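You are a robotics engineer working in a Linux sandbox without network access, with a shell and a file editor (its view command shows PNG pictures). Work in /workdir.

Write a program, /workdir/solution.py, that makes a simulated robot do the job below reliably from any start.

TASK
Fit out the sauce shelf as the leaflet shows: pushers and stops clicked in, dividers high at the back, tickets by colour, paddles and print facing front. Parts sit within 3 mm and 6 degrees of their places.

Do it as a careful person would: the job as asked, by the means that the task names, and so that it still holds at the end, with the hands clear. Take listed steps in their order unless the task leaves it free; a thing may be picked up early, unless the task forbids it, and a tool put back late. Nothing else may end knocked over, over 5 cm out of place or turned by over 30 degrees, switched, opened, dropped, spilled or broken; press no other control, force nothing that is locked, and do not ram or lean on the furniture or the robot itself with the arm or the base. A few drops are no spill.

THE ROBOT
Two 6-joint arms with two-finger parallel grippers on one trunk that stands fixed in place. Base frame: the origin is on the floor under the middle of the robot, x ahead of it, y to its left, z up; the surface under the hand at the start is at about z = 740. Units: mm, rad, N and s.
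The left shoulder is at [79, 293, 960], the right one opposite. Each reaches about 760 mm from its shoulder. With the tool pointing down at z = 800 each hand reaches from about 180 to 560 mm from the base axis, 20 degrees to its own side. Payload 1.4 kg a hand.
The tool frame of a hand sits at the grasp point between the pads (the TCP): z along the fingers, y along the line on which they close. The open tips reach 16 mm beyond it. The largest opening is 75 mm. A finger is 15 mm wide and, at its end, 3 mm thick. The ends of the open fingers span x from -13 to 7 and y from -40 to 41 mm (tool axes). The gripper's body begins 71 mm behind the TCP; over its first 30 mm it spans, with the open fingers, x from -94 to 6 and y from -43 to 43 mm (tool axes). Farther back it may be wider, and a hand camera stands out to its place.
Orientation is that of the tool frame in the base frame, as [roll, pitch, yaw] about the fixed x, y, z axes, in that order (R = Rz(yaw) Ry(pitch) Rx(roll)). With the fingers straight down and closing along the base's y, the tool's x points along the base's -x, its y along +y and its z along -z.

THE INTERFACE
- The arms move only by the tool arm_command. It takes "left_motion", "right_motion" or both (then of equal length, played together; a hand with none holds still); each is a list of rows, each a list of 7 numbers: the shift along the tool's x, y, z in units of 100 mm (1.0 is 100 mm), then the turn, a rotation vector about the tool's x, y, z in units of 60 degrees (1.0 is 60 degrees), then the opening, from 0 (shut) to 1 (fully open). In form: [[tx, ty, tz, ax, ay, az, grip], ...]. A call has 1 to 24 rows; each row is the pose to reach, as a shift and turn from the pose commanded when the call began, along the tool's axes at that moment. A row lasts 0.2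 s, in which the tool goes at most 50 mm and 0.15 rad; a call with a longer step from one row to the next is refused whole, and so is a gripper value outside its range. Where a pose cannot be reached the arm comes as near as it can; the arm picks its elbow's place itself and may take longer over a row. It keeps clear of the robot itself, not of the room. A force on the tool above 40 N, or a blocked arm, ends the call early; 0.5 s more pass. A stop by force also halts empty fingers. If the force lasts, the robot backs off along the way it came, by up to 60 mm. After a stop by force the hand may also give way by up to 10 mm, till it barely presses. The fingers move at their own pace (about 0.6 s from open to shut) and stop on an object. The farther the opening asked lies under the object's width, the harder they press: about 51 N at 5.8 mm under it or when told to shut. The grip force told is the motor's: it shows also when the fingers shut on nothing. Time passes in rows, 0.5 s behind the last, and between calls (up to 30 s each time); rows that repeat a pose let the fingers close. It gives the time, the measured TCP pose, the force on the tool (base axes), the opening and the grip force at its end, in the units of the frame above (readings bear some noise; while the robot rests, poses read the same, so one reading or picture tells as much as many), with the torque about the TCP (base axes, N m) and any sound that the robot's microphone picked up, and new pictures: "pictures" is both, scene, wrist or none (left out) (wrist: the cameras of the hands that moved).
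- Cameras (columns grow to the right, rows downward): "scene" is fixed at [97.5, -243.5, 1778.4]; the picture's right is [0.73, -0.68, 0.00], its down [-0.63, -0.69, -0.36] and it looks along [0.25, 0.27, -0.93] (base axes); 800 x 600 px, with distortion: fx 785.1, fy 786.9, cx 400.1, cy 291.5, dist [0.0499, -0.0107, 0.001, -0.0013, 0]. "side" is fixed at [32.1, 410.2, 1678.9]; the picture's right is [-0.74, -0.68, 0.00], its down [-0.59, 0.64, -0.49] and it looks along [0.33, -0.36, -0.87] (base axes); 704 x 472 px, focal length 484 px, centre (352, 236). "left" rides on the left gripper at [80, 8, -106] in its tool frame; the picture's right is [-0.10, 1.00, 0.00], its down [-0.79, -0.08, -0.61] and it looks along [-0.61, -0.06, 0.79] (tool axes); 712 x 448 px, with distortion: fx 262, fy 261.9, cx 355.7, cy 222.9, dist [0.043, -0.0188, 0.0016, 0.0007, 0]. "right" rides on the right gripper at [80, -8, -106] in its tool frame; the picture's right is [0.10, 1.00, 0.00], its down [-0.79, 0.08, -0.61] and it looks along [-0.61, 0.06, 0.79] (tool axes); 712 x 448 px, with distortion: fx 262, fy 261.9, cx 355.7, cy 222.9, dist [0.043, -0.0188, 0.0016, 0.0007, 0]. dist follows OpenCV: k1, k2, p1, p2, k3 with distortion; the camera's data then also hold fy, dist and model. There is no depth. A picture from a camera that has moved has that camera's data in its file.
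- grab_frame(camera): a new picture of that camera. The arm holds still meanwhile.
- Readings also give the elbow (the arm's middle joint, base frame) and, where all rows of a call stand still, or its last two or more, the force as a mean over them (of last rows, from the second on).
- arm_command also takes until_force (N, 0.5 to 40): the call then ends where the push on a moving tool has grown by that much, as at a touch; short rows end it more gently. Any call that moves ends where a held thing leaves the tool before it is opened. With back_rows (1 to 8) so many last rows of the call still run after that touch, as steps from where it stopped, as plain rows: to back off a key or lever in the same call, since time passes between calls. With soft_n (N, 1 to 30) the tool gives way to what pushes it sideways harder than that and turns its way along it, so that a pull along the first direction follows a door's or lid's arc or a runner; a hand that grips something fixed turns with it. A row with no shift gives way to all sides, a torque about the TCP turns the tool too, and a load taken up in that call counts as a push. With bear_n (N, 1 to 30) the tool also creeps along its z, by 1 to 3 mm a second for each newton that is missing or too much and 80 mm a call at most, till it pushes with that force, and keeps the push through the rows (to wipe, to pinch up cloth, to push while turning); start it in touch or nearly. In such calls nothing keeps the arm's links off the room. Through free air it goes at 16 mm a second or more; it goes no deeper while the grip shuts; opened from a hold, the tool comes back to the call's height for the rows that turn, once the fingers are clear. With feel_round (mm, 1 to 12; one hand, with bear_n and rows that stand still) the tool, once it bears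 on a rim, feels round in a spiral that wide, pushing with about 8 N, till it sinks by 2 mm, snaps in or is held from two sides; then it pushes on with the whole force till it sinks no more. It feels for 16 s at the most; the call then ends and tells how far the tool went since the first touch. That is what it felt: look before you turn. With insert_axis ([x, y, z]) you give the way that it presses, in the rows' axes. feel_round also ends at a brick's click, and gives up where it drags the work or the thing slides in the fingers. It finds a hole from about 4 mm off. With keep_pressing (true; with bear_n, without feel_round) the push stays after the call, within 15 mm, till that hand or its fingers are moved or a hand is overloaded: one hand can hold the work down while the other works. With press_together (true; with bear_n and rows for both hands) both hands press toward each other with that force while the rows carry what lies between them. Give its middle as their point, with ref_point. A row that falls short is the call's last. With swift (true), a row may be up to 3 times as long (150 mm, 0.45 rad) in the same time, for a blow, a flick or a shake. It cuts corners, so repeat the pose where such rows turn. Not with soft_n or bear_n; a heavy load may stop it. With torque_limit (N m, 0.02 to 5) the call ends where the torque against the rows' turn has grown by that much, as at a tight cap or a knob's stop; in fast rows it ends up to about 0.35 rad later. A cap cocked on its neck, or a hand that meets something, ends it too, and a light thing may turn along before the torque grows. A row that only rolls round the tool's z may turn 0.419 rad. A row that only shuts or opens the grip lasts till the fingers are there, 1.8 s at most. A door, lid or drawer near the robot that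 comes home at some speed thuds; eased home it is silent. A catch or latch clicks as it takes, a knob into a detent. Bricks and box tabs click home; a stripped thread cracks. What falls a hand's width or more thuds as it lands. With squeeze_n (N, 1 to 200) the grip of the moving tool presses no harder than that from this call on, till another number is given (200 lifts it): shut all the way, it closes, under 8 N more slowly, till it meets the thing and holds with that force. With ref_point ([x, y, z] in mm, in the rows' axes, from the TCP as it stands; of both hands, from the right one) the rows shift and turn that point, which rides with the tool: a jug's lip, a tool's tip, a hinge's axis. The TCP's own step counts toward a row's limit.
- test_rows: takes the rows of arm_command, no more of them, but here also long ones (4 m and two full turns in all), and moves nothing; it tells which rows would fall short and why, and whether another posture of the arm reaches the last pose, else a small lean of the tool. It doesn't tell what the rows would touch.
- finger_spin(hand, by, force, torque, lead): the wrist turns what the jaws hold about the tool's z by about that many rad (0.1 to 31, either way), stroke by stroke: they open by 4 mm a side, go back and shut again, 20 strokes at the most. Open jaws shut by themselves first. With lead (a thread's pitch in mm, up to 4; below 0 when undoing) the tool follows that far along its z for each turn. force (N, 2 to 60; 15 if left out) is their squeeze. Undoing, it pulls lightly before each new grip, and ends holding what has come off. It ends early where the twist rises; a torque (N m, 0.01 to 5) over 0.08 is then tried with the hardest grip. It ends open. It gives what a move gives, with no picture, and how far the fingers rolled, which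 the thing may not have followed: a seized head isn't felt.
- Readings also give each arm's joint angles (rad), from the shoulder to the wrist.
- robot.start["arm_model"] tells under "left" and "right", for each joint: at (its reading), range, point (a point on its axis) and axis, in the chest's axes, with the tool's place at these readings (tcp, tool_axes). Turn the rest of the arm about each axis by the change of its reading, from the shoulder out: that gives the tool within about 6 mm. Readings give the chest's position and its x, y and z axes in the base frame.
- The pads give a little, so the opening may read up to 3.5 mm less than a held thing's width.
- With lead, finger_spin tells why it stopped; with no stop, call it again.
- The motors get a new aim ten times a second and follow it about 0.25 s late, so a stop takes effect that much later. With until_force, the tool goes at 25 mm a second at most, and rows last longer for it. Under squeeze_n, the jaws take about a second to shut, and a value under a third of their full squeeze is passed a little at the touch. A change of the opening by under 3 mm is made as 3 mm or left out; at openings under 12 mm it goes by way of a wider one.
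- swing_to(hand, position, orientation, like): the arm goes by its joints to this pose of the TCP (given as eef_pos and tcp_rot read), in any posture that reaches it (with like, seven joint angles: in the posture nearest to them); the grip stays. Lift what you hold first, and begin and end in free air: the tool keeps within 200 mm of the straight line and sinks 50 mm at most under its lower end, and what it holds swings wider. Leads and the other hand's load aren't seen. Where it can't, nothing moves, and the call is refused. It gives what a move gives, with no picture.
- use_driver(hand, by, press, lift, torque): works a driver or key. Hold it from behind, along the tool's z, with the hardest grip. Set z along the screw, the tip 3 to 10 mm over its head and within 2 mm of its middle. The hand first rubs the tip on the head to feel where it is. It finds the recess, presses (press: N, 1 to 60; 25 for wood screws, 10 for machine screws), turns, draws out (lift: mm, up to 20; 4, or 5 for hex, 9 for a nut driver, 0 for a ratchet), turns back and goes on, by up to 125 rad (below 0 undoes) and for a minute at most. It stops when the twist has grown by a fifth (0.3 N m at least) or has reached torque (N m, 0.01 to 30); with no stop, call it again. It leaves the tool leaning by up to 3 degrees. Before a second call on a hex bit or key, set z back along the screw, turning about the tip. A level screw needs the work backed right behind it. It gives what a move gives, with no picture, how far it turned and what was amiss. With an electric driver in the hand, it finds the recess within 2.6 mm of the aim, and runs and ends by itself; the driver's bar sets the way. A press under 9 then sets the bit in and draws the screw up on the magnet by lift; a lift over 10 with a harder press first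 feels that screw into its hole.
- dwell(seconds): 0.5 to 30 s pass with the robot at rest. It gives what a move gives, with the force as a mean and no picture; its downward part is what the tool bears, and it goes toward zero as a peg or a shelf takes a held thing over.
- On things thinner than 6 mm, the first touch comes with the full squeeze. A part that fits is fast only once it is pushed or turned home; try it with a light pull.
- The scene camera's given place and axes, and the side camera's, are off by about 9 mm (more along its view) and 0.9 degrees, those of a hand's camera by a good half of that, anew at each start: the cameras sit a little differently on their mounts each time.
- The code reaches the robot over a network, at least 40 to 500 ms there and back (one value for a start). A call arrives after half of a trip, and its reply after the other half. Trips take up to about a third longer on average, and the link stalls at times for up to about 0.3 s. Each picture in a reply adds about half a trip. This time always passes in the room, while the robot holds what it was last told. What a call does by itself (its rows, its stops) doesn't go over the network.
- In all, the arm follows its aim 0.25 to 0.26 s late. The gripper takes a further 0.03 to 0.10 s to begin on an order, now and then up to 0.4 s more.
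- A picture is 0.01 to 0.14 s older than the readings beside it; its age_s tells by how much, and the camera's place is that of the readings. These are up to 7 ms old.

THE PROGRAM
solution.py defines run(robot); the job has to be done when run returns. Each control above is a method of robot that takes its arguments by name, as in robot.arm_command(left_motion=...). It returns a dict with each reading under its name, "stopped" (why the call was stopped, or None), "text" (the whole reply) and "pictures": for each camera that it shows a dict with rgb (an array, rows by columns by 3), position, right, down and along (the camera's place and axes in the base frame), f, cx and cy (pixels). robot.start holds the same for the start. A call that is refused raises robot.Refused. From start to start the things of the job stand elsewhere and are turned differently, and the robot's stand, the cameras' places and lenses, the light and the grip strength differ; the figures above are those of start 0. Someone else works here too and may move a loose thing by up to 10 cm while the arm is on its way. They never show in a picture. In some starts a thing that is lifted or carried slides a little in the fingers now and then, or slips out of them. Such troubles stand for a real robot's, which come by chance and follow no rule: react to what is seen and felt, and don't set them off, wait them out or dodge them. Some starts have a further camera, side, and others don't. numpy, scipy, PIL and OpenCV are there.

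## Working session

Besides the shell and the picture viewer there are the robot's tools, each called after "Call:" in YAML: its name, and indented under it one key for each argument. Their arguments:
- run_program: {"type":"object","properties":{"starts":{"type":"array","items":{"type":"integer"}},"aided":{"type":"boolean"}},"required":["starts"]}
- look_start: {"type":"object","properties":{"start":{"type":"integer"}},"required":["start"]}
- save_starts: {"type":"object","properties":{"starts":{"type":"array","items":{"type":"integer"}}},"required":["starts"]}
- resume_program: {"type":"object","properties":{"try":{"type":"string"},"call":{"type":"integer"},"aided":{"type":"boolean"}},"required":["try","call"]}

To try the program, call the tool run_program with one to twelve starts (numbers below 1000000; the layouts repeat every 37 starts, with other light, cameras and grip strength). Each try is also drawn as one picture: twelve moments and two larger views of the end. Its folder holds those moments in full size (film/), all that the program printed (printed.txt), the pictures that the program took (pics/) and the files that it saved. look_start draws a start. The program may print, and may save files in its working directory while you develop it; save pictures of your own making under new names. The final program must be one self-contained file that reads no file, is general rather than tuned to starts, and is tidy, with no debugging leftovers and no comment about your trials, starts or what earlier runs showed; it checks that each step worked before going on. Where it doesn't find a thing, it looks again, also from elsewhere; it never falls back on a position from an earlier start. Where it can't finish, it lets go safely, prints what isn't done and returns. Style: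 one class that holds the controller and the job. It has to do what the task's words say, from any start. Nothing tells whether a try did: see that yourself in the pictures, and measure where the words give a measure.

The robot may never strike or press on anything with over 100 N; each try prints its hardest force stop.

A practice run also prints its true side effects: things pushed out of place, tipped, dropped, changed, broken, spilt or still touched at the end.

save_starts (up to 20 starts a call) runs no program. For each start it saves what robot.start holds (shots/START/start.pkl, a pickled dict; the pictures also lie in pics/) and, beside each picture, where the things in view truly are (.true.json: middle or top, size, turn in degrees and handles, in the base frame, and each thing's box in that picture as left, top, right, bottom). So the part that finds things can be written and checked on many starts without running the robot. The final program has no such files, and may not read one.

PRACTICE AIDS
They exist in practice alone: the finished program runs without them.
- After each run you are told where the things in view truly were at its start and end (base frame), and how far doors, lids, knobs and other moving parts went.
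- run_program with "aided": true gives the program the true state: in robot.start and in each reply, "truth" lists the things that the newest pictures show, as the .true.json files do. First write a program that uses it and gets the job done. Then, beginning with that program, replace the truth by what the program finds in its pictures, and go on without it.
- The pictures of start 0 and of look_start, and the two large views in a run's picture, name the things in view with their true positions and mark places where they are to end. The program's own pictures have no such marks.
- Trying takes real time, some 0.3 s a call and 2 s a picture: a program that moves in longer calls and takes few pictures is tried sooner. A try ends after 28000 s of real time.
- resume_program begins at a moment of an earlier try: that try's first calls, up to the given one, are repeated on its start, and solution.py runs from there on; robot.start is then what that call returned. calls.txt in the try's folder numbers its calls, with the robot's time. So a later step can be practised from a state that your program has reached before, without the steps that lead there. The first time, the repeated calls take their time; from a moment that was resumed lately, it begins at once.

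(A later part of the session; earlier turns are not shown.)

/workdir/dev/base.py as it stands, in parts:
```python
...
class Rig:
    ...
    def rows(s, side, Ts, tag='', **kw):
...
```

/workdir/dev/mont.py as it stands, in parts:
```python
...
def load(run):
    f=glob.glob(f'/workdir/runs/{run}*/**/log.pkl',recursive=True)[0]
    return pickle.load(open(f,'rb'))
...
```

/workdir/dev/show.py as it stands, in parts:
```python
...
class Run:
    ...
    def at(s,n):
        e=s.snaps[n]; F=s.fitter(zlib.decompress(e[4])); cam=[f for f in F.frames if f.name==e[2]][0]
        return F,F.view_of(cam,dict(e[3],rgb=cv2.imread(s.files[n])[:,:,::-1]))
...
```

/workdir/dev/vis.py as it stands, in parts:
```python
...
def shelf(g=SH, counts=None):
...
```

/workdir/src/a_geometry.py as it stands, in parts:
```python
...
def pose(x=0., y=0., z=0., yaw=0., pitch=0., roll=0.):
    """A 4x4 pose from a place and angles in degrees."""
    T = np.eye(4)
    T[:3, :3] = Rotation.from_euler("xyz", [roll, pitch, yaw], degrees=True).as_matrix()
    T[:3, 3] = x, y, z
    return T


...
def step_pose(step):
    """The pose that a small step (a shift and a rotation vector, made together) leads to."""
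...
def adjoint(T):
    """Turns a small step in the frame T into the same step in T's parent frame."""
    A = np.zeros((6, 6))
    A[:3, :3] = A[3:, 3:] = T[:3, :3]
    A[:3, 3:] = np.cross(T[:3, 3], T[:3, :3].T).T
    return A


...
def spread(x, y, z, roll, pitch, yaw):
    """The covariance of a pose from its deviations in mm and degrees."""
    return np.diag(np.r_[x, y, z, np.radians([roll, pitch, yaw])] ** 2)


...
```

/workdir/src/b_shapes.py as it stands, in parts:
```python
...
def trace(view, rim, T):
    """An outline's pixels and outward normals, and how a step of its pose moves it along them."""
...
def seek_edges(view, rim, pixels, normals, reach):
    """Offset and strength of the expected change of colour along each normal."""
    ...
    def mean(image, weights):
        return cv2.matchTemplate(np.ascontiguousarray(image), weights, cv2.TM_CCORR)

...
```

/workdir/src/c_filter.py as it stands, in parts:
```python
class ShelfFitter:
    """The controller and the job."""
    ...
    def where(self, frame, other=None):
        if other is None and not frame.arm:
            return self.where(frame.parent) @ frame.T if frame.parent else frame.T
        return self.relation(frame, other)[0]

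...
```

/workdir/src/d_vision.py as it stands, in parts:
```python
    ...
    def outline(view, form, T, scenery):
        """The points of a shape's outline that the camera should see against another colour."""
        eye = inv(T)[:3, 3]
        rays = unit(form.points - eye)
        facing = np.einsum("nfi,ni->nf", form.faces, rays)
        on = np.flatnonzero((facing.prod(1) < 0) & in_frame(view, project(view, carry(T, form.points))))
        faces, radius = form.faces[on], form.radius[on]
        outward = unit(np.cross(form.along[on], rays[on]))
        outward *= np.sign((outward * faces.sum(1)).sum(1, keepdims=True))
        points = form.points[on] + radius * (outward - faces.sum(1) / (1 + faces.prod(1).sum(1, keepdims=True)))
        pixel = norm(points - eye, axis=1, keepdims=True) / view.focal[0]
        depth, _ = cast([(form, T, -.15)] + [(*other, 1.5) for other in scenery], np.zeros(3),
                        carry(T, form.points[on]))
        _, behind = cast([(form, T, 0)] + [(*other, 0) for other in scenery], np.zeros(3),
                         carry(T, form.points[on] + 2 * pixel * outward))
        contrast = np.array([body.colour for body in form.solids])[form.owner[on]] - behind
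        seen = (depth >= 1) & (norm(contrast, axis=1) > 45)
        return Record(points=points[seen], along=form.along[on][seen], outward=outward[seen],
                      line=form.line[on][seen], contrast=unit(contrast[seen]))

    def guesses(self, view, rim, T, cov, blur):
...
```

```bash
cd /workdir && cat src/g_handle.py src/h_job.py dev/x1.py dev/wrap.py dev/build.py dev/resume.py dev/show.py
```

```text
    # ------------------------------------------------------------ handling

    def holds(self, arm):
        return abs(self.reading[arm.side + "_finger_gap"] - arm.grasp.width + 1) < 3

    def pick(self, arm, part, grasp):
        """Takes a part and lifts it clear.  False if it isn't where it was thought to be, or doesn't come along."""
        self.engage(arm)
        arm.gap, arm.grasp = min(grasp.width + GRASP_PLAY, FULL_GAP), grasp
        landmarks = [part.parent] if part.parent else [self.shelf, self.small_rack]
        self.travel(arm, pose(z=45) @ self.where(part) @ grasp.T)
        self.look(arm, *landmarks, part)
        self.glide(arm, pose(z=28) @ self.where(part) @ grasp.T, 10)
        self.settle(arm, self.where(part) @ grasp.T, 1.5, 8)
        self.look(arm, *landmarks, part)
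        self.note("grasp", part.name, pose_step(grasp.T @ self.where(part, arm.hand)) * [1, 1, 1, 57, 57, 57])  # DEV
        if norm((self.where(part) @ grasp.T - self.where(arm.hand))[:3, 3]) > 2:
            self.settle(arm, self.where(part) @ grasp.T, 1.5)
        self.open_to(arm, 0)
        if not self.holds(arm):
            return False
        self.hand_to(part, arm.hand, adjoint(grasp.T) @ spread(.7, 1, .7, 1.5, 1.5, 1.5) @ adjoint(grasp.T).T)
        arm.load = part
        self.glide(arm, pose(z=22) @ self.where(arm.hand), 6)
        self.glide(arm, pose(z=40) @ self.where(arm.hand))
        self.look(arm, part)
        self.note("held", part.name, pose_step(grasp.T @ part.T) * [1, 1, 1, 57, 57, 57], self.reading[arm.side + "_finger_gap"])  # DEV
        return self.holds(arm)

    def let_go(self, arm, holder, T):
        """Opens the hand on a part that rests at T on its holder, and draws it up."""
        part = arm.load
        self.play(arm, np.linspace(arm.aim, arm.q + arm.bias, 4)[1:])
        self.open_to(arm, arm.grasp.width + RELEASE_PLAY)
        arm.load = None
        self.put(part, holder, T, spread(.5, .5, .5, 1, 1, 1))
        self.glide(arm, pose(z=40) @ self.where(arm.hand), 10)

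    def feet(self, arm, holder, T):
        """Where the feet of the held part belong, and by how much they are off."""
        feet = KINDS[arm.load.name].feet
        wanted = carry(self.where(holder) @ T, feet)
        return wanted, carry(self.where(arm.load), feet) - wanted

    def over(self, arm, holder, T, height):
        """The hand pose that has the held part by height over its place."""
        return pose(z=height) @ (self.where(holder) @ T if holder else T) @ inv(arm.load.T)

    def wiggle(self, arm, holder, T, down, push, size):
        """Pushes each foot down and sideways while the sideways push circles once."""
        wanted, miss = self.feet(arm, holder, T)
        q = self.angles_for(arm, self.over(arm, holder, T, miss[:, 2].mean()))
        angles = self.random.uniform(0, 2 * np.pi, 2) + np.pi / 2 * np.outer(range(4), (1, self.random.choice((-1, 1))))
        circles = size * np.dstack([np.cos(angles), np.sin(angles)])
        share = .5 + np.clip((miss[:, 2] - miss[:, 2].mean()) / 3, -.5, .5)
        self.play(arm, [self.lean(arm, q, np.c_[push + circle, -down * share], wanted) for circle in [*circles, 0]])
        miss = self.feet(arm, holder, T)[1]
        self.note("wiggle", down, miss.ravel(), push.ravel(), self.reading[arm.side + "_contact_force"], self.reading.get("heard"))  # DEV
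        return miss

    def seat(self, arm, holder, T):
        """Feels the held part into its place and pushes it home."""
        part, kind = arm.load, KINDS[arm.load.name]
        snaps = self.snaps
        self.travel(arm, self.over(arm, holder, T, kind.depth + 14))
        for _ in range(6):
            self.look(arm, holder, part)
            self.settle(arm, self.over(arm, holder, T, kind.depth + 3), 1.5, 6, carry(part.T, kind.feet))
            push, miss = np.zeros((2, 2)), self.feet(arm, holder, T)[1]
            self.note("above", miss.ravel())  # DEV
            for _ in range(7):
                inside = miss[:, 2].max() < kind.depth - 3
                miss = self.wiggle(arm, holder, T, 7 if inside else 4, push, kind.wiggle)
                push = np.clip(push - .1 * np.clip(miss[:, :2], -2, 2), -1, 1)
                if miss[:, 2].max() < 4:
                    break
            self.loosen(holder, on_table(holder.T, .7, .2))
            if miss[:, 2].max() < 4:
                for force in (14, 22, 30, 36) if kind.clicks else (8,):
                    if self.snaps == snaps:
                        self.wiggle(arm, holder, T, force, 0 * push, kind.wiggle)
                if not kind.clicks or self.snaps > snaps:
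                    return True
            self.play(arm, np.linspace(arm.aim, arm.q + arm.bias, 4)[1:])
            self.glide(arm, self.over(arm, holder, T, kind.depth + 8), 6)
        return False

    def set_down(self, arm, holder, T):
        """Stands the held part on a level surface."""
        part = arm.load
        self.travel(arm, self.over(arm, holder, T, 18))
        self.look(arm, self.shelf, self.small_rack, part)
        self.settle(arm, self.over(arm, holder, T, 3), 2, 6)
        self.play(arm, [self.lean(arm, self.angles_for(arm, self.over(arm, holder, T, -1)), (0, 0, -force),
                                  self.where(part)[:3, 3]) for force in (2, 3, 4)])
        self.let_go(arm, holder, T)
        self.put(part, holder, T, on_table(T, 2.5, 3))

    # ------------------------------------------------------------ the job

    def survey(self):
        """Finds the shelf and the racks, and calibrates each arm on the shelf."""
        for arm in self.arms:
            self.park(arm)
        view = self.snap(self.cameras["scene"])
        for thing in (self.shelf, self.small_rack, self.long_rack):
            if self.search([view], thing, (470, 0), 500):
                self.observe(view, thing)
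                self.loosen(thing, on_table(thing.T, 3, .7))
        for arm in self.arms:
            self.calibrate(arm)

    def calibrate(self, arm):
        self.engage(arm)
        rack = self.long_rack if arm is self.left else self.small_rack
        x, y = self.shelf.T[:2, 3]
        for number, (back, aside, up, yaw, pitch, gap) in enumerate((
                (70, 60, 170, 0, 10, 75), (20, 110, 130, 65, 15, 35), (130, 40, 110, -15, 0, 8), (40, 60, 120, 5, 32, 55))):
            arm.gap = gap
            self.travel(arm, tool_pose(x - back, y + arm.sense * aside, TABLE_Z + up, -arm.sense * yaw, pitch))
            view = self.look(arm, arm.hand)
            if number == 0:
                self.observe(view, self.shelf, noise=spread(3, 3, 3, 1, 1, 1))
            for thing in (self.shelf, rack):
                self.observe(view, thing)

    def views_round(self, arm, centre):
        self.engage(arm)
        arm.gap, views = 0., []
        heading = np.degrees(np.arctan2(*(centre - arm.chain.origin[:2])[::-1]))
        for yaw in (-65, 0, 65):
            self.travel(arm, pose(*centre, yaw=heading + yaw) @ tool_pose(-50, 0, TABLE_Z + 150, 0, 0))
            views.append(self.look(arm, self.shelf, self.small_rack))
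        return views

    def fit(self, parts, goals):
        """Brings the parts, in any order, to the goals on the shelf."""
        parts, goals = list(parts), list(goals)
        for _ in range(5 * len(parts)):
            moves = [move for move in (self.plan(part, goals) for part in parts) if move]
            if not moves:
                break
            move = min(moves, key=lambda move: move.cost)
            self.note("move", self.label(move.part), move.arm.side, "cost", float(move.cost), move.grasp.T[:3, 3], move.grasp.T[:3, 2], "to", move.T[:3, 3], move.T[:3, 0], move.final)  # DEV
            if not self.pick(move.arm, move.part, move.grasp):
                return False
            if move.part.name == "pusher" and not move.final:
                self.set_down(move.arm, move.holder, move.T)
                continue
            if not self.seat(move.arm, move.holder, move.T):
                return False
            self.let_go(move.arm, move.holder, move.T)
            self.look(move.arm, self.shelf, move.part)
            if move.final:
                parts, goals = [part for part in parts if part is not move.part], [T for T in goals if T is not move.T]
        return not parts

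def main(F, first=0):
    if not RESUME:
        F.survey()
        c = carry(F.small_rack.T, [-180, 0, 0])[:2]
        views = F.views_round(F.right, c)
        for p in F.pushers:
            if F.search(views, p, c, 260): F.observe(views[-1], p)
        F.table = ConvexHull(np.vstack([carry(F.where(t), t.shape.corners)[:, :2] for t in F.things()])).equations
    steps = [(F.pushers, [pose(48, y, 14) for y in LANES.values()]), (F.stops, [pose(-79, y, 10) for y in LANES.values()]),
             (F.dividers, [pose(0, y, 11) for y in DIVIDER_ROWS])] + [([t], [pose(-106, y, 10)]) for t, y in zip(F.tickets, (-88, 88, 0))] + [([F.header], [pose(101, 0, 10)])]
    for k, (parts, goals) in enumerate(steps):
        if k < getattr(F, 'stage', 0): continue
        F.stage = k; F.note('mark', k)
        if not F.fit(parts, goals): print('failed', k); break


# ======================================================= dev wrapper
import pickle, time, traceback, os
np.set_printoptions(precision=2, suppress=True, linewidth=200)
def deg(v): return np.r_[v[:3], np.degrees(v[3:])]
class Spy:
    def __init__(s, robot): s.robot = robot; s.start = robot.start; s.Refused = robot.Refused; s.n = 0; s.last = robot.start; s.rt = 0
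    def __getattr__(s, k):
        def call(**kw):
            s.n += 1; t = time.time(); s.last = getattr(s.robot, k)(**kw); s.rt += time.time() - t; return s.last
        return call
class Dev(ShelfFitter):
    log = []; lines = []; marks = []
    def say(s, *a): s.lines.append('[%d] ' % s.robot.n + ' '.join(('%.2f' % x if isinstance(x, float) else str(x)) for x in a))
    def label(s, t): return t.name + str([f is t for f in s.frames if f.name == t.name].index(True))
    def state(s):
        d = {k: v for k, v in s.__dict__.items() if k != 'robot'}; d['reading'] = {k: v for k, v in s.reading.items() if k != 'pictures'}
        forms = [f.shape for f in s.frames]
        for f in s.frames: f.shape = None
        b = pickle.dumps(d)
        for f, x in zip(s.frames, forms): f.shape = x
        return b
    def snap(s, camera):
        v = super().snap(camera); v.n = s.robot.n; p = s.robot.last['pictures'][camera.name]
        import zlib
        s.log.append(('snap', v.n, camera.name, {k: x for k, x in p.items() if k != 'rgb'}, zlib.compress(s.state(), 1))); return v
    def note(s, kind, *a):
        if kind == 'fit':
            view, thing, T, cov, fit, found, blur = a
            s.say('  fit', s.label(thing), 'OK ' if found else 'BAD', 'sh %.2f n %d blur %.1f chi %.0f' % (fit.share, fit.count, blur, fit.step @ inv(cov) @ fit.step), deg(fit.step))
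            if fit.count: s.log.append(('fit', view.n, s.label(thing), T @ step_pose(fit.step), fit.rim.points.astype(np.float32), fit.good, found))
        elif kind == 'try': a[3] > .55 and s.say('   try', s.label(a[0]), a[1][:3, 3], a[1][2, :3], float(a[2]), float(a[3]))
        elif kind == 'mark':
            s.say('MARK', *a); s.marks.append((s.robot.n, a, s.state()))
        else: s.say(kind, *a)
def restore(F, b):
    forms = [f.shape for f in F.frames]; F.__dict__.update(pickle.loads(b))
    for f, x in zip(F.frames, forms): f.shape = x
RESUME = None
def run(robot):
    t0 = time.time(); spy = Spy(robot)
    if RESUME:
        import base64, zlib
        start, n, b = pickle.loads(zlib.decompress(base64.b64decode(RESUME))); now = spy.start; spy.start = start
        F = Dev(spy); restore(F, b); spy.n = n
    else: F = Dev(spy)
    try: main(F)
    except Exception: F.say(traceback.format_exc()); print(traceback.format_exc()[-1500:])
    print('calls', spy.n, 'robot t', F.reading['t'], 'real %.0f in calls %.0f' % (time.time() - t0, spy.rt))
    st = dict(spy.start); st['pictures'] = {c: {k: x for k, x in p.items() if k != 'rgb'} for c, p in st['pictures'].items()}
    pickle.dump(dict(start=st, log=F.log, marks=F.marks), open('log.pkl', 'wb')); open('log.txt', 'w').write('\n'.join(F.lines) + '\n')
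"""build.py [final | tail.py ...] -> solution.py ; always writes tmp/sol.py (importable, with DEV lines)"""
import sys,glob,re
body=''.join(open(f).read() for f in sorted(glob.glob('/workdir/src/[a-z]_*.py')))
open('/workdir/tmp/sol.py','w').write(body)
if sys.argv[1:]==['final']:
    open('/workdir/solution.py','w').write(''.join(l for l in body.splitlines(True) if '# DEV' not in l))
elif sys.argv[1:]:
    open('/workdir/solution.py','w').write(body+''.join(open(f).read() if f.endswith('.py') else f+'\n' for f in ['/workdir/dev/wrap.py']+sys.argv[1:]))
"""resume.py RUN CALL -> tmp/resume.py"""
import sys,pickle,glob,zlib,base64
d=pickle.load(open(sorted(glob.glob(f'/workdir/runs/{sys.argv[1]}*'))[0]+'/log.pkl','rb'))
if len(sys.argv)<3: print([(m[0],*m[1]) for m in d['marks']]); sys.exit()
m=[m for m in d['marks'] if m[0]==int(sys.argv[2])][-1]
open('/workdir/tmp/resume.py','w').write('RESUME = %r\n'%base64.b64encode(zlib.compress(pickle.dumps((d['start'],m[0],m[2])))))
import sys; sys.path[:0]=['/workdir/tmp','/workdir/dev']
from sol import *
np.set_printoptions(precision=2,suppress=True,linewidth=200)
def overlay(view,items,s=2,crop=None,label=''):
    """items: (T camera-frame, rim, good)"""
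    im=cv2.resize(view.image[:,:,::-1],None,fx=s,fy=s,interpolation=cv2.INTER_CUBIC).clip(0,255).astype(np.uint8); U=[]
    for T,rim,good in items:
        uv=project(view,carry(T,rim.points)); U.append(uv)
        for k,u in enumerate((uv+.5)*s-.5): cv2.circle(im,(int(u[0]*8),int(u[1]*8)),7,(255,255,0) if good is None else (0,255,0) if good[k] else (255,0,255),-1,cv2.LINE_AA,3)
    if crop:
        c=(U[0].min(0)+U[0].max(0))/2*s; im=cv2.getRectSubPix(im,crop,(int(c[0])+.5,int(c[1])+.5))
    if view.camera.name in('left','right'): im=im[::-1,::-1].copy()
    cv2.putText(im,label,(3,14),0,.5,(0,0,0),3); cv2.putText(im,label,(3,14),0,.5,(0,255,255),1)
    return im
def sheet(ims,cols,name='/workdir/tmp/a.png'):
    h=max(i.shape[0] for i in ims); w=max(i.shape[1] for i in ims)
    ims=[np.pad(i,((0,h-i.shape[0]),(0,w-i.shape[1]),(0,0))) for i in ims]; ims+= [ims[0]*0]*(-len(ims)%cols)
    cv2.imwrite(name,np.vstack([np.hstack(ims[i:i+cols]) for i in range(0,len(ims),cols)]))
def pusher_T(t):
    T=pose(yaw=t['yaw']+90,pitch=-90 if t['tilt'] else 0); return pose(*t['centre'])@T@pose(2.5,0,-29)
def deg(v): return np.r_[v[:3],np.degrees(v[3:])]
import pickle,glob,zlib,os
class Run:
    def __init__(s,name):
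        s.dir=sorted(glob.glob(f'/workdir/runs/{name}*'))[0]; d=pickle.load(open(s.dir+'/log.pkl','rb')); s.start=d['start']; s.log=d['log']; s.marks=d['marks']
        s.snaps={e[1]:e for e in s.log if e[0]=='snap'}
        files=[f for f in sorted(glob.glob(s.dir+'/pics/*.png')) if not os.path.basename(f).startswith('000')]
        s.files=dict(zip(s.snaps,files[-len(s.snaps):]))
    def fitter(s,b):
        F=ShelfFitter(Record(start=s.start)); forms=[f.shape for f in F.frames]; F.__dict__.update(pickle.loads(b))
        for f,x in zip(F.frames,forms): f.shape=x
        for a in F.arms: a.hand.shape=hand_shape(F.reading[a.side+'_finger_gap'],a.sense)
        F.notes=[]; F.note=lambda *a:F.notes.append(a); return F
    def at(s,n):
        e=s.snaps[n]; F=s.fitter(zlib.decompress(e[4])); cam=[f for f in F.frames if f.name==e[2]][0]
        return F,F.view_of(cam,dict(e[3],rgb=cv2.imread(s.files[n])[:,:,::-1]))
    def show(s,n,scale=1,crop=None,first=None):
        F,v=s.at(n); fits=[e for e in s.log if e[0]=='fit' and e[1]==n]; fits=list({e[2]:e for e in fits}.values())
        if first: fits.sort(key=lambda e:not e[2].startswith(first))
        return overlay(v,[(e[3],Record(points=e[4]),e[5]) for e in fits],scale,crop if fits else None,'%d '%n+' '.join('%s:%.2f'%(e[2],e[5].mean()) for e in fits))
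if __name__=='__main__':
    R=Run(sys.argv[1]); mode=sys.argv[2]; ns=[int(a) for a in sys.argv[3:]]
    if mode=='full': sheet([R.show(n) for n in ns],2)
    elif mode=='big': sheet([R.show(n,2) for n in ns],1)
    else: sheet([R.show(n,2.5,(470,400),mode) for n in ns],3)
```

```bash
cd /workdir && python dev/build.py dev/x1.py && ls runs | tail -3 && grep -rn "heard" runs/01*/log.txt | head -5
```

```text
012_start0
013_start0
014_start0
```

Call:
run_program:
  starts: [0]

```text
start 0: the program ran to its end; ended at 186 s after 114 calls; force stops 0; side effects: lanes pusher is still touched; picture: runs/015_start0/film.png
truly, at the start (base frame, mm): lane divider middle [400.0, 281.0, 775.0], turned -90.0 degrees; lane divider middle [400.0, 323.0, 775.0], turned -90.0 degrees; lane divider middle [400.0, 365.0, 775.0], turned -90.0 degrees; lane divider middle [400.0, 407.0, 775.0], turned -90.0 degrees; marinara ticket middle [465.0, -283.0, 758.0], turned -90.0 degrees; pesto ticket middle [525.0, -283.0, 758.0], turned -90.0 degrees; alfredo ticket middle [405.0, -283.0, 758.0], turned -90.0 degrees; header sign middle [400.0, 453.0, 800.0], turned 0.0 degrees; pusher middle [302.0, -149.0, 769.0], turned -97.0 degrees; front stop middle [405.0, -187.0, 766.0], turned -90.0 degrees; pusher middle [259.0, -238.0, 769.0], turned -63.0 degrees; front stop middle [465.0, -187.0, 766.0], turned -90.0 degrees; pusher middle [307.0, -332.0, 759.0], turned -147.0 degrees; front stop middle [525.0, -187.0, 766.0], turned -90.0 degrees; sauce shelf middle [410.0, 60.0, 752.0], turned -90.0 degrees; punch carrier middle [445.0, -685.0, 751.0], turned -90.0 degrees
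truly, at the end (base frame, mm): lane divider middle [400.0, 281.0, 775.0], turned -90.0 degrees; lane divider middle [400.0, 323.0, 775.0], turned -90.0 degrees; lane divider middle [400.0, 365.0, 775.0], turned -90.0 degrees; lane divider middle [400.0, 407.0, 775.0], turned -90.0 degrees; marinara ticket middle [465.0, -283.0, 758.0], turned -90.0 degrees; pesto ticket middle [525.0, -283.0, 758.0], turned -90.0 degrees; alfredo ticket middle [405.0, -283.0, 758.0], turned -90.0 degrees; header sign middle [400.0, 453.0, 800.0], turned 0.0 degrees; pusher middle [455.0, -28.0, 783.0], turned -90.0 degrees; front stop middle [405.0, -187.0, 766.0], turned -90.0 degrees; pusher middle [455.0, 60.0, 783.0], turned -90.0 degrees; front stop middle [465.0, -187.0, 766.0], turned -90.0 degrees; pusher middle [345.0, -262.0, 759.0], turned -180.0 degrees; front stop middle [525.0, -187.0, 766.0], turned -90.0 degrees; sealed dip cup middle [285.0, 598.0, 760.0], turned -90.0 degrees; frozen spinach stromboli middle [425.0, 598.0, 756.0], turned -93.0 degrees
failed 0
calls 114 robot t 185.9 real 151 in calls 129
```

```bash
cd /workdir && grep -v "try\|settle" runs/015_start0/log.txt | sed -n '/MARK/,$p' | cut -c1-170
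```

```text
[27] MARK 0
[27] move pusher0 right cost 5.32 [ 0.63  0.   38.58] [ 0.13  0.   -0.99] to [ 48. -88.  14.] [1. 0. 0.] True
[30]   fit shelf0 OK  sh 0.91 n 750 blur 1.7 chi 6 [-1.41  1.34  0.73  0.01 -0.14  0.33]
[30]   fit rack0 BAD sh 0.28 n 101 blur 0.4 chi 27 [ 2.1   0.51  0.39 -0.09  0.05  0.55]
[30]   fit pusher0 OK  sh 0.91 n 195 blur 9.0 chi 2 [ 3.95  0.3   0.12 -0.02  0.03 -7.24]
[34]   fit shelf0 OK  sh 0.95 n 529 blur 1.5 chi 15 [ 1.18 -1.62  0.92 -0.01 -0.1  -0.2 ]
[34]   fit rack0 BAD sh 0.00 n 71 blur 0.4 chi 53 [ 2.17  0.11  1.7  -0.3  -0.04  0.63]
[34]   fit pusher0 OK  sh 0.97 n 161 blur 0.8 chi 3 [ 0.26 -0.56 -0.01 -0.    0.    0.09]
[34] grasp pusher [ 0.01 -0.89  0.69 -0.13  0.07 -0.21]
[38]   fit pusher0 OK  sh 0.97 n 143 blur 2.4 chi 4 [-0.79  1.67  0.08 -0.1  -0.02  0.11]
[38] held pusher [-0.14 -0.24 -0.12 -0.35  0.26 -0.04] 33.20
[42]   fit shelf0 OK  sh 0.94 n 329 blur 1.9 chi 11 [-0.24  2.21  0.69 -0.03 -0.07  0.18]
[42]   fit pusher0 OK  sh 0.99 n 141 blur 0.4 chi 0 [ 0.    0.08  0.07  0.06 -0.1   0.08]
[44] above [-0.11 -0.35 10.91 -0.11 -0.35 10.93]
[45] wiggle 4 [ 0.35 -1.42  6.87  0.45 -1.42  6.73] [0. 0. 0. 0.] [-0.7, 0.2, 1.0] None
[46] wiggle 7 [ 0.81 -0.67 -0.3   0.84 -0.67 -0.47] [-0.04  0.14 -0.04  0.14] [-5.0, -2.5, 3.7] snap
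[50]   fit shelf0 OK  sh 0.94 n 375 blur 1.6 chi 3 [ 1.15 -0.61  0.03 -0.12  0.04 -0.08]
[50]   fit pusher0 OK  sh 0.91 n 160 blur 1.5 chi 1 [ 0.37  0.18 -0.46  0.    0.07  0.31]
[50] move pusher1 right cost 8.64 [-23.17   0.    50.12] [ 0.26  0.   -0.97] to [48.  0. 14.] [1. 0. 0.] True
[54]   fit shelf0 OK  sh 0.90 n 584 blur 1.3 chi 1 [-1.15  0.17 -0.18  0.03  0.    0.13]
[54]   fit rack0 BAD sh 0.28 n 95 blur 0.5 chi 159 [ 3.49  5.07  1.37 -0.1  -0.19  1.1 ]
[54]   fit pusher1 OK  sh 1.00 n 176 blur 0.8 chi 3 [ 0.29 -1.07  0.09 -0.03  0.    0.08]
[57]   fit shelf0 OK  sh 0.84 n 419 blur 1.0 chi 5 [-1.41  0.89 -0.2  -0.01 -0.08  0.17]
[57]   fit rack0 BAD sh 0.19 n 85 blur 0.6 chi 1 [ 0.08  0.28  0.16 -0.01 -0.    0.02]
[57]   fit pusher1 OK  sh 0.58 n 150 blur 0.5 chi 10 [ 0.25  0.59  0.31 -0.04  0.07 -0.06]
[57] grasp pusher [ 1.51  0.87  1.72  0.08 -0.39 -0.12]
[62]   fit pusher1 OK  sh 0.99 n 116 blur 2.2 chi 2 [1.13 0.43 0.33 0.01 0.02 0.6 ]
[62] held pusher [-1.34  0.22 -2.14  0.08  0.78  0.3 ] 51.10
[67]   fit shelf0 OK  sh 0.94 n 307 blur 1.8 chi 11 [-0.46  1.92  1.22 -0.   -0.17  0.14]
[67]   fit pusher1 OK  sh 1.00 n 115 blur 0.3 chi 0 [ 0.12  0.02 -0.13  0.01  0.07  0.03]
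[70] above [-0.28  1.11 13.8  -0.37  1.11 13.85]
[71] wiggle 4 [-2.1  -1.8   8.82 -2.09 -1.8   8.58] [0. 0. 0. 0.] [3.3, 3.4, 1.2] None
[72] wiggle 4 [-0.64 -1.77  4.08 -0.57 -1.77  3.81] [0.2  0.18 0.2  0.18] [-1.3, -1.5, 0.7] None
[73] wiggle 7 [ 0.   -0.99 -1.43  0.06 -0.99 -1.67] [0.26 0.36 0.26 0.36] [-8.1, -7.8, 3.8] snap
[77]   fit shelf0 OK  sh 0.97 n 348 blur 1.5 chi 3 [ 0.21 -1.39 -0.73 -0.19  0.07 -0.19]
[77]   fit pusher1 OK  sh 1.00 n 146 blur 1.3 chi 2 [ 0.52 -0.01 -0.43 -0.   -0.06  0.01]
[77] move pusher2 right cost 19.38 [ 6.12  0.   39.67] [-0.97  0.   -0.26] to [ 290.   -356.24  762.  ] [-0. -0.  1.] False
[81]   fit rack0 OK  sh 0.81 n 78 blur 1.8 chi 26 [ 2.72  4.98  2.85  0.73 -0.47  0.37]
[81]   fit pusher2 BAD sh 0.93 n 183 blur 0.7 chi 74 [ 0.91 -1.25 -3.63 -0.03 -0.36  0.21]
[84]   fit rack0 BAD sh 0.45 n 58 blur 1.6 chi 8 [-1.68 -0.87 -1.76 -0.13  0.31 -0.18]
[84]   fit pusher2 OK  sh 0.97 n 150 blur 1.5 chi 37 [ 1.27 -0.04 -3.82 -0.24 -0.57  0.02]
[84] grasp pusher [ 1.73 -0.65 -2.75 -0.36 -0.57 -0.21]
[89]   fit pusher2 OK  sh 0.96 n 105 blur 2.0 chi 1 [ 0.23 -0.3  -0.44 -0.89 -0.46 -0.43]
[89] held pusher [-2.36 -0.73  0.26 -0.68 -0.21  0.14] 33.20
[93]   fit rack0 OK  sh 0.89 n 47 blur 2.0 chi 13 [-1.21  3.57 -0.4   0.51  0.14  0.24]
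[93]   fit pusher2 OK  sh 0.94 n 105 blur 0.4 chi 0 [ 0.03 -0.02  0.05  0.05  0.17  0.04]
[98] move pusher2 right cost 14.81 [ 8.24 -0.   36.  ] [-0.71  0.   -0.71] to [ 245.   -161.65  740.  ] [-0. -1.  0.] False
[103]   fit rack0 BAD sh 0.00 n 48 blur 1.4 chi 0 [ 0. -0. -0. -0. -0.  0.]
[103]   fit pusher2 BAD sh 0.06 n 99 blur 4.4 chi 7 [ 0.04  7.58  3.8  -2.05  0.04 -0.13]
[109]   fit rack0 OK  sh 0.77 n 48 blur 1.4 chi 8 [ 0.39  2.17 -0.2   0.37 -0.03 -0.1 ]
[109]   fit pusher2 BAD sh 0.19 n 106 blur 4.5 chi 2 [ 0.15  1.29 -3.93 -1.32 -0.03  0.01]
[109] grasp pusher [-34.1  -12.48   9.64  -1.43   6.     4.02]
```

View /workdir/runs/015_start0/film.png

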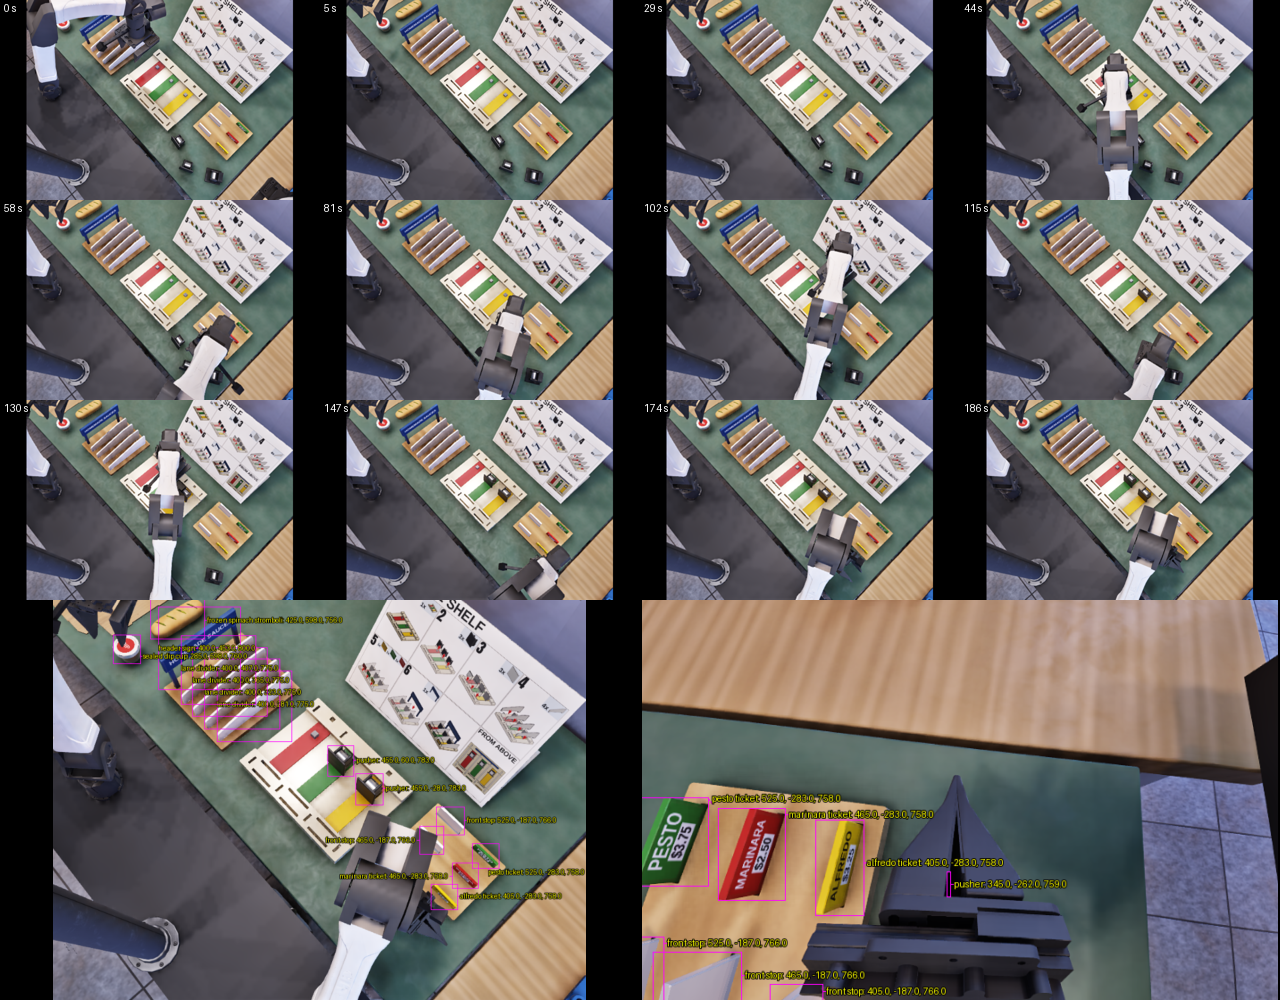

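```bash
cd /workdir && sed -n '/\[89\] held/,$p' runs/015_start0/log.txt | cut -c1-400; sed -n '90,116p' runs/015_start0/calls.txt | cut -c1-200; python dev/show.py 015 full 81 93 103 109
```

```text
[89] held pusher [-2.36 -0.73  0.26 -0.68 -0.21  0.14] 33.20
[93]   fit rack0 OK  sh 0.89 n 47 blur 2.0 chi 13 [-1.21  3.57 -0.4   0.51  0.14  0.24]
[93]   fit pusher2 OK  sh 0.94 n 105 blur 0.4 chi 0 [ 0.03 -0.02  0.05  0.05  0.17  0.04]
[94] settle [ 0.69 -0.52  0.25] [-2.84 -4.76  4.25 -7.56 -1.59 -4.98] [ 0.34 -6.8  -2.75  0.38  4.15 -0.49]
[98] move pusher2 right cost 14.81 [ 8.24 -0.   36.  ] [-0.71  0.   -0.71] to [ 245.   -161.65  740.  ] [-0. -1.  0.] False
[103]   fit rack0 BAD sh 0.00 n 48 blur 1.4 chi 0 [ 0. -0. -0. -0. -0.  0.]
[103]   fit pusher2 BAD sh 0.06 n 99 blur 4.4 chi 7 [ 0.04  7.58  3.8  -2.05  0.04 -0.13]
[105] settle [ -7.04   2.35 -30.04] [-13.51  50.91   9.93 -81.26 -79.2  -35.5 ] [-1.4   0.44  5.83 -8.77  2.58 -0.85]
[106] settle [ -8.16   3.54 -30.52] [-11.08  49.73   7.67 -74.3  -88.47 -35.55] [ -6.38   7.19   9.25 -15.52  -4.17  -7.6 ]
[107] settle [ -9.23   4.76 -30.14] [ -9.03  49.1    1.16 -58.99 -99.04 -35.25] [-10.44  13.94   9.76 -22.27 -10.92 -14.35]
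[108] settle [-10.27   5.61 -30.21] [  -6.02   47.34    2.21  -54.92 -104.61  -36.19] [-13.15  20.69   9.94 -29.02 -17.67 -21.1 ]
[109]   fit rack0 OK  sh 0.77 n 48 blur 1.4 chi 8 [ 0.39  2.17 -0.2   0.37 -0.03 -0.1 ]
[109]   fit pusher2 BAD sh 0.19 n 106 blur 4.5 chi 2 [ 0.15  1.29 -3.93 -1.32 -0.03  0.01]
[109] grasp pusher [-34.1  -12.48   9.64  -1.43   6.     4.02]
[110] settle [-11.56   7.77 -31.17] [   1.01   48.5    -0.04  -49.38 -109.45  -27.  ] [-12.69  27.44   9.93 -35.77 -24.42 -27.85]
[111] settle [-11.98   7.74 -30.92] [   0.38   43.81    2.9   -50.42 -112.81  -28.57] [-12.59  34.19  10.62 -40.   -31.17 -34.6 ]
[112] settle [-13.03   8.54 -32.33] [  -1.36   41.51    0.81  -46.51 -127.05  -27.69] [-13.07  40.    10.87 -40.   -37.92 -40.  ]
[113] settle [-13.94   8.92 -33.31] [  -1.76   37.39    4.41  -50.07 -134.59  -28.59] [-13.83  40.    11.11 -40.   -40.   -40.  ]
90 152.9 s arm_command
91 155.1 s arm_command
92 156.8 s arm_command
93 156.9 s grab_frame
94 158.2 s arm_command
95 159.3 s arm_command
96 160.5 s arm_command
97 161.5 s arm_command
98 163.1 s arm_command
99 164.6 s arm_command
100 170.1 s arm_command
101 172.1 s arm_command
102 172.9 s arm_command
103 173.0 s grab_frame
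104 174.2 s arm_command
105 175.5 s arm_command
106 176.9 s arm_command
107 178.3 s arm_command
108 179.7 s arm_command
109 179.8 s grab_frame
110 181.2 s arm_command
111 182.3 s arm_command
112 183.5 s arm_command
113 184.7 s arm_command
114 185.9 s arm_command
```

View /workdir/tmp/a.png

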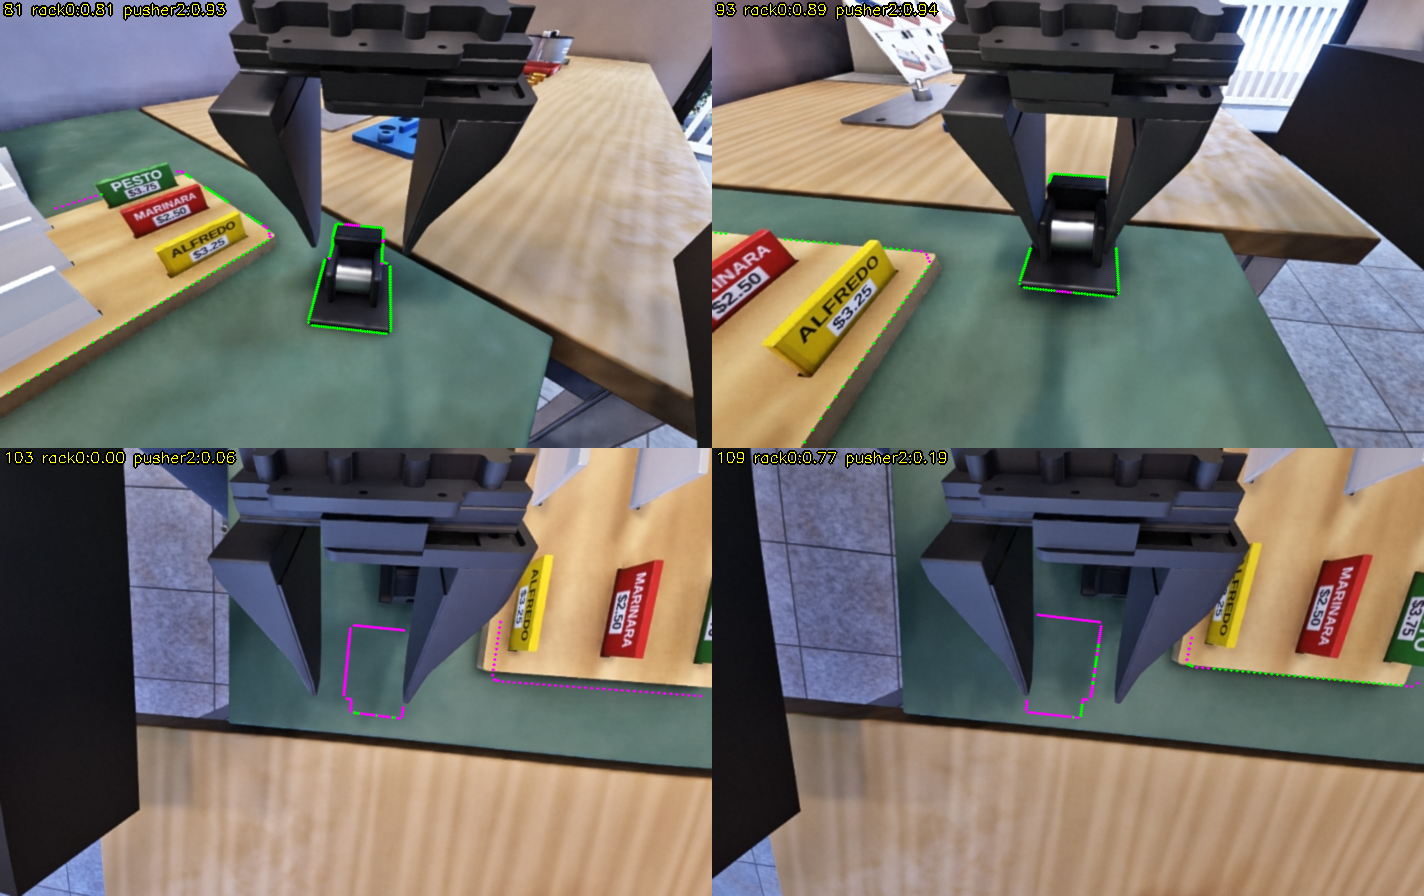

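```bash
cd /workdir && cat > dev/faces.py <<'EOF'
"""per-face offsets of shapes from pictures of things at true poses"""
from show import *
def bundle(items, free):
    """items: list of (view, [(name, shape, T_world)], camera T guess); free: names whose faces may move"""
    keys={}; rows=[]
    for k,(v,placed,C) in enumerate(items):
        for it,reach in enumerate((9,6,5,5)):
            R=[]
            for name,form,T in placed:
                sc=v.hands+[(f,inv(C)@U) for n,f,U in placed if U is not T]
                rim=ShelfFitter.outline(v,form,inv(C)@T,sc)
                if len(rim.points)<5: continue
                px,nn,rate=trace(v,rim,inv(C)@T); off,st=seek_edges(v,rim,px,nn,reach)
                R.append((name,rim,rate,rate@adjoint(inv(T)@C),off,st))
            if not R: break
            J=np.vstack([r[3] for r in R]); off=np.concatenate([r[4] for r in R]); st=np.concatenate([r[5] for r in R]); m=off
            fr=np.concatenate([np.full(len(r[4]),.3 if r[0] in free else 1) for r in R])
            for w in (reach/2,reach/3,1.2):
                W=fr*np.clip(st/8-.2,0,1)/(1+(m/w)**2)**2
                s=np.linalg.solve(J.T*W@J+inv(spread(2,2,2,1,1,1)),J.T*W@off); m=off-J@s
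            if it<3: C=C@inv(step_pose(s))
        if not R or (np.abs(m)<1.5).mean()<.6 or len(m)<150: continue
        for name,rim,rate,J,off,st in R:
            for i in np.flatnonzero(st>4):
                e={('cam',k,j):J[i,j] for j in range(6)}
                if name in free:
                    D=np.linalg.pinv(rim.faces[i])
                    for f,d in zip(rim.faces[i],D.T): e[(name,int(rim.owner[i]),tuple((f.round(2)+0).tolist()))]=rate[i,:3]@d
                    e[(name,int(rim.owner[i]),'radius')]=rate[i,:3]@(rim.outward[i]-D.sum(1))
                rows.append((e,off[i]))
    for e,_ in rows:
        for key in e: keys.setdefault(key,len(keys))
    A=np.zeros((len(rows),len(keys))); b=np.array([r[1] for r in rows])
    for i,(e,_) in enumerate(rows):
        for key,x in e.items(): A[i,keys[key]]=x
    P=np.diag([1e-3 if key[0]=='cam' else 1 for key in keys]); m=b
    for w in (5,3,2,1,1,.7):
        W=1/(1+(m/w)**2)**2; H=A.T*W@A+P; s=np.linalg.solve(H,A.T*W@b); m=b-A@s
    sd=np.sqrt(np.diag(inv(H)))
    print('pics',len({k[1] for k in keys if k[0]=='cam'}),'rows',len(b),'median',np.median(abs(m)))
    for key in sorted((k for k in keys if k[0]!='cam'),key=str):
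        if sd[keys[key]]<.6: print(key,'%.2f +- %.2f'%(s[keys[key]],sd[keys[key]]))
def true_scene(F,sx,sy):
    S=pose(sx,sy,740); base={id(F.shelf):S,id(F.small_rack):S@pose(55,-295),id(F.long_rack):S@pose(-10,305)}
    out=[('shelf',F.shelf.shape,S),('small',F.small_rack.shape,base[id(F.small_rack)]),('long',F.long_rack.shape,base[id(F.long_rack)])]
    for p in F.parts:
        if id(p.parent) in base:
            T=p.T.copy(); T[:3,:3]=T[:3,:3].round(); 
            c=np.array([(x,y,z) for x in (-60,0,60,48,-79,-106,101) for y in (48,-48,-84,-42,0,42,88,-88)+((44,-44,132,-132) if p.parent is F.shelf else ()) for z in ([dict(pusher=14,divider=11).get(p.name,10)] if p.parent is F.shelf else [1 if p.name=='divider' else 0]) if not (p.parent is F.shelf and abs(y) in (42,48,84))])
            T[:3,3]=c[norm(c-T[:3,3],axis=1).argmin()]
            out.append((p.name,p.shape,base[id(p.parent)]@T))
    return out,S
def gather(run,sx,sy,lo=0,hi=1e9):
    R=Run(run); items=[]
    for n,e in R.snaps.items():
        if e[2] in('left','right') and lo<=n<=hi:
            F,v=R.at(n); placed,S=true_scene(F,sx,sy); C=S@inv(F.shelf.T)@v.T
            for f in R.log:
                if f[0]=='fit' and f[1]==n and f[2]=='shelf0' and f[6]: C=S@inv(f[3])
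            for a in F.arms:
                if a.load: v.hands.append((a.load.shape,inv(v.T)@F.where(a.load)))
            v.hands+=[(p.shape,inv(v.T)@p.T) for p in F.pushers if p.parent is None and p.T is not None]
            items.append((v,placed,C))
    return items
if __name__=='__main__':
    a=sys.argv[2:]; items=[]
    for s in a:
        r,*x=s.split(','); items+=gather(r,*map(float,x))
    bundle(items,sys.argv[1].split(','))
EOF
python - <<'EOF'
import re
p='/workdir/src/d_vision.py'; s=open(p).read()
s=s.replace("""        return Record(points=points[seen], along=form.along[on][seen], outward=outward[seen],
""","""        return Record(points=points[seen], along=form.along[on][seen], outward=outward[seen],
                      faces=faces[seen], owner=form.owner[on][seen],  # DEV
""")
open(p,'w').write(s)
EOF
python dev/build.py; cd dev; time OMP_NUM_THREADS=1 python faces.py small,long,header,divider 015,410,60 010,410,60
```

```text
pics 43 rows 44253 median 0.19077199141232204
('divider', 0, 'radius') 0.56 +- 0.59
('divider', 0, (-0.18, 0.0, 0.98)) 1.26 +- 0.16
('divider', 0, (-1.0, 0.0, 0.0)) -0.50 +- 0.14
('divider', 0, (0.0, -1.0, 0.0)) 0.73 +- 0.21
('divider', 0, (0.0, 0.0, 1.0)) 0.49 +- 0.14
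('divider', 0, (0.0, 1.0, 0.0)) 0.35 +- 0.27
('divider', 0, (1.0, 0.0, 0.0)) -0.24 +- 0.26
('header', 0, (-1.0, 0.0, 0.0)) -0.39 +- 0.54
('header', 0, (0.0, -1.0, 0.0)) 0.15 +- 0.28
('header', 0, (0.0, 0.0, -1.0)) 2.00 +- 0.17
('header', 0, (0.0, 0.0, 1.0)) -2.33 +- 0.17
('header', 0, (0.0, 1.0, 0.0)) -0.12 +- 0.28
('header', 1, (0.0, -1.0, 0.0)) 0.20 +- 0.49
('header', 1, (0.0, 1.0, 0.0)) -0.08 +- 0.52
('header', 2, (0.0, -1.0, 0.0)) -0.32 +- 0.37
('header', 2, (0.0, 1.0, 0.0)) -0.14 +- 0.32
('long', 0, (-1.0, 0.0, 0.0)) -1.52 +- 0.15
('long', 0, (0.0, -1.0, 0.0)) 0.26 +- 0.13
('long', 0, (0.0, 0.0, -1.0)) -2.90 +- 0.31
('long', 0, (0.0, 0.0, 1.0)) 1.07 +- 0.37
('long', 0, (1.0, 0.0, 0.0)) 1.44 +- 0.45
('small', 0, 'radius') -0.33 +- 0.42
('small', 0, (-1.0, 0.0, 0.0)) 0.96 +- 0.11
('small', 0, (0.0, -1.0, 0.0)) 0.26 +- 0.09
('small', 0, (0.0, 0.0, -1.0)) -1.18 +- 0.23
('small', 0, (0.0, 0.0, 1.0)) 0.05 +- 0.20
('small', 0, (0.0, 1.0, 0.0)) 0.33 +- 0.06
('small', 0, (1.0, 0.0, 0.0)) 0.18 +- 0.17
real	0m20.585s
user	0m18.723s
sys	0m0.910s
```

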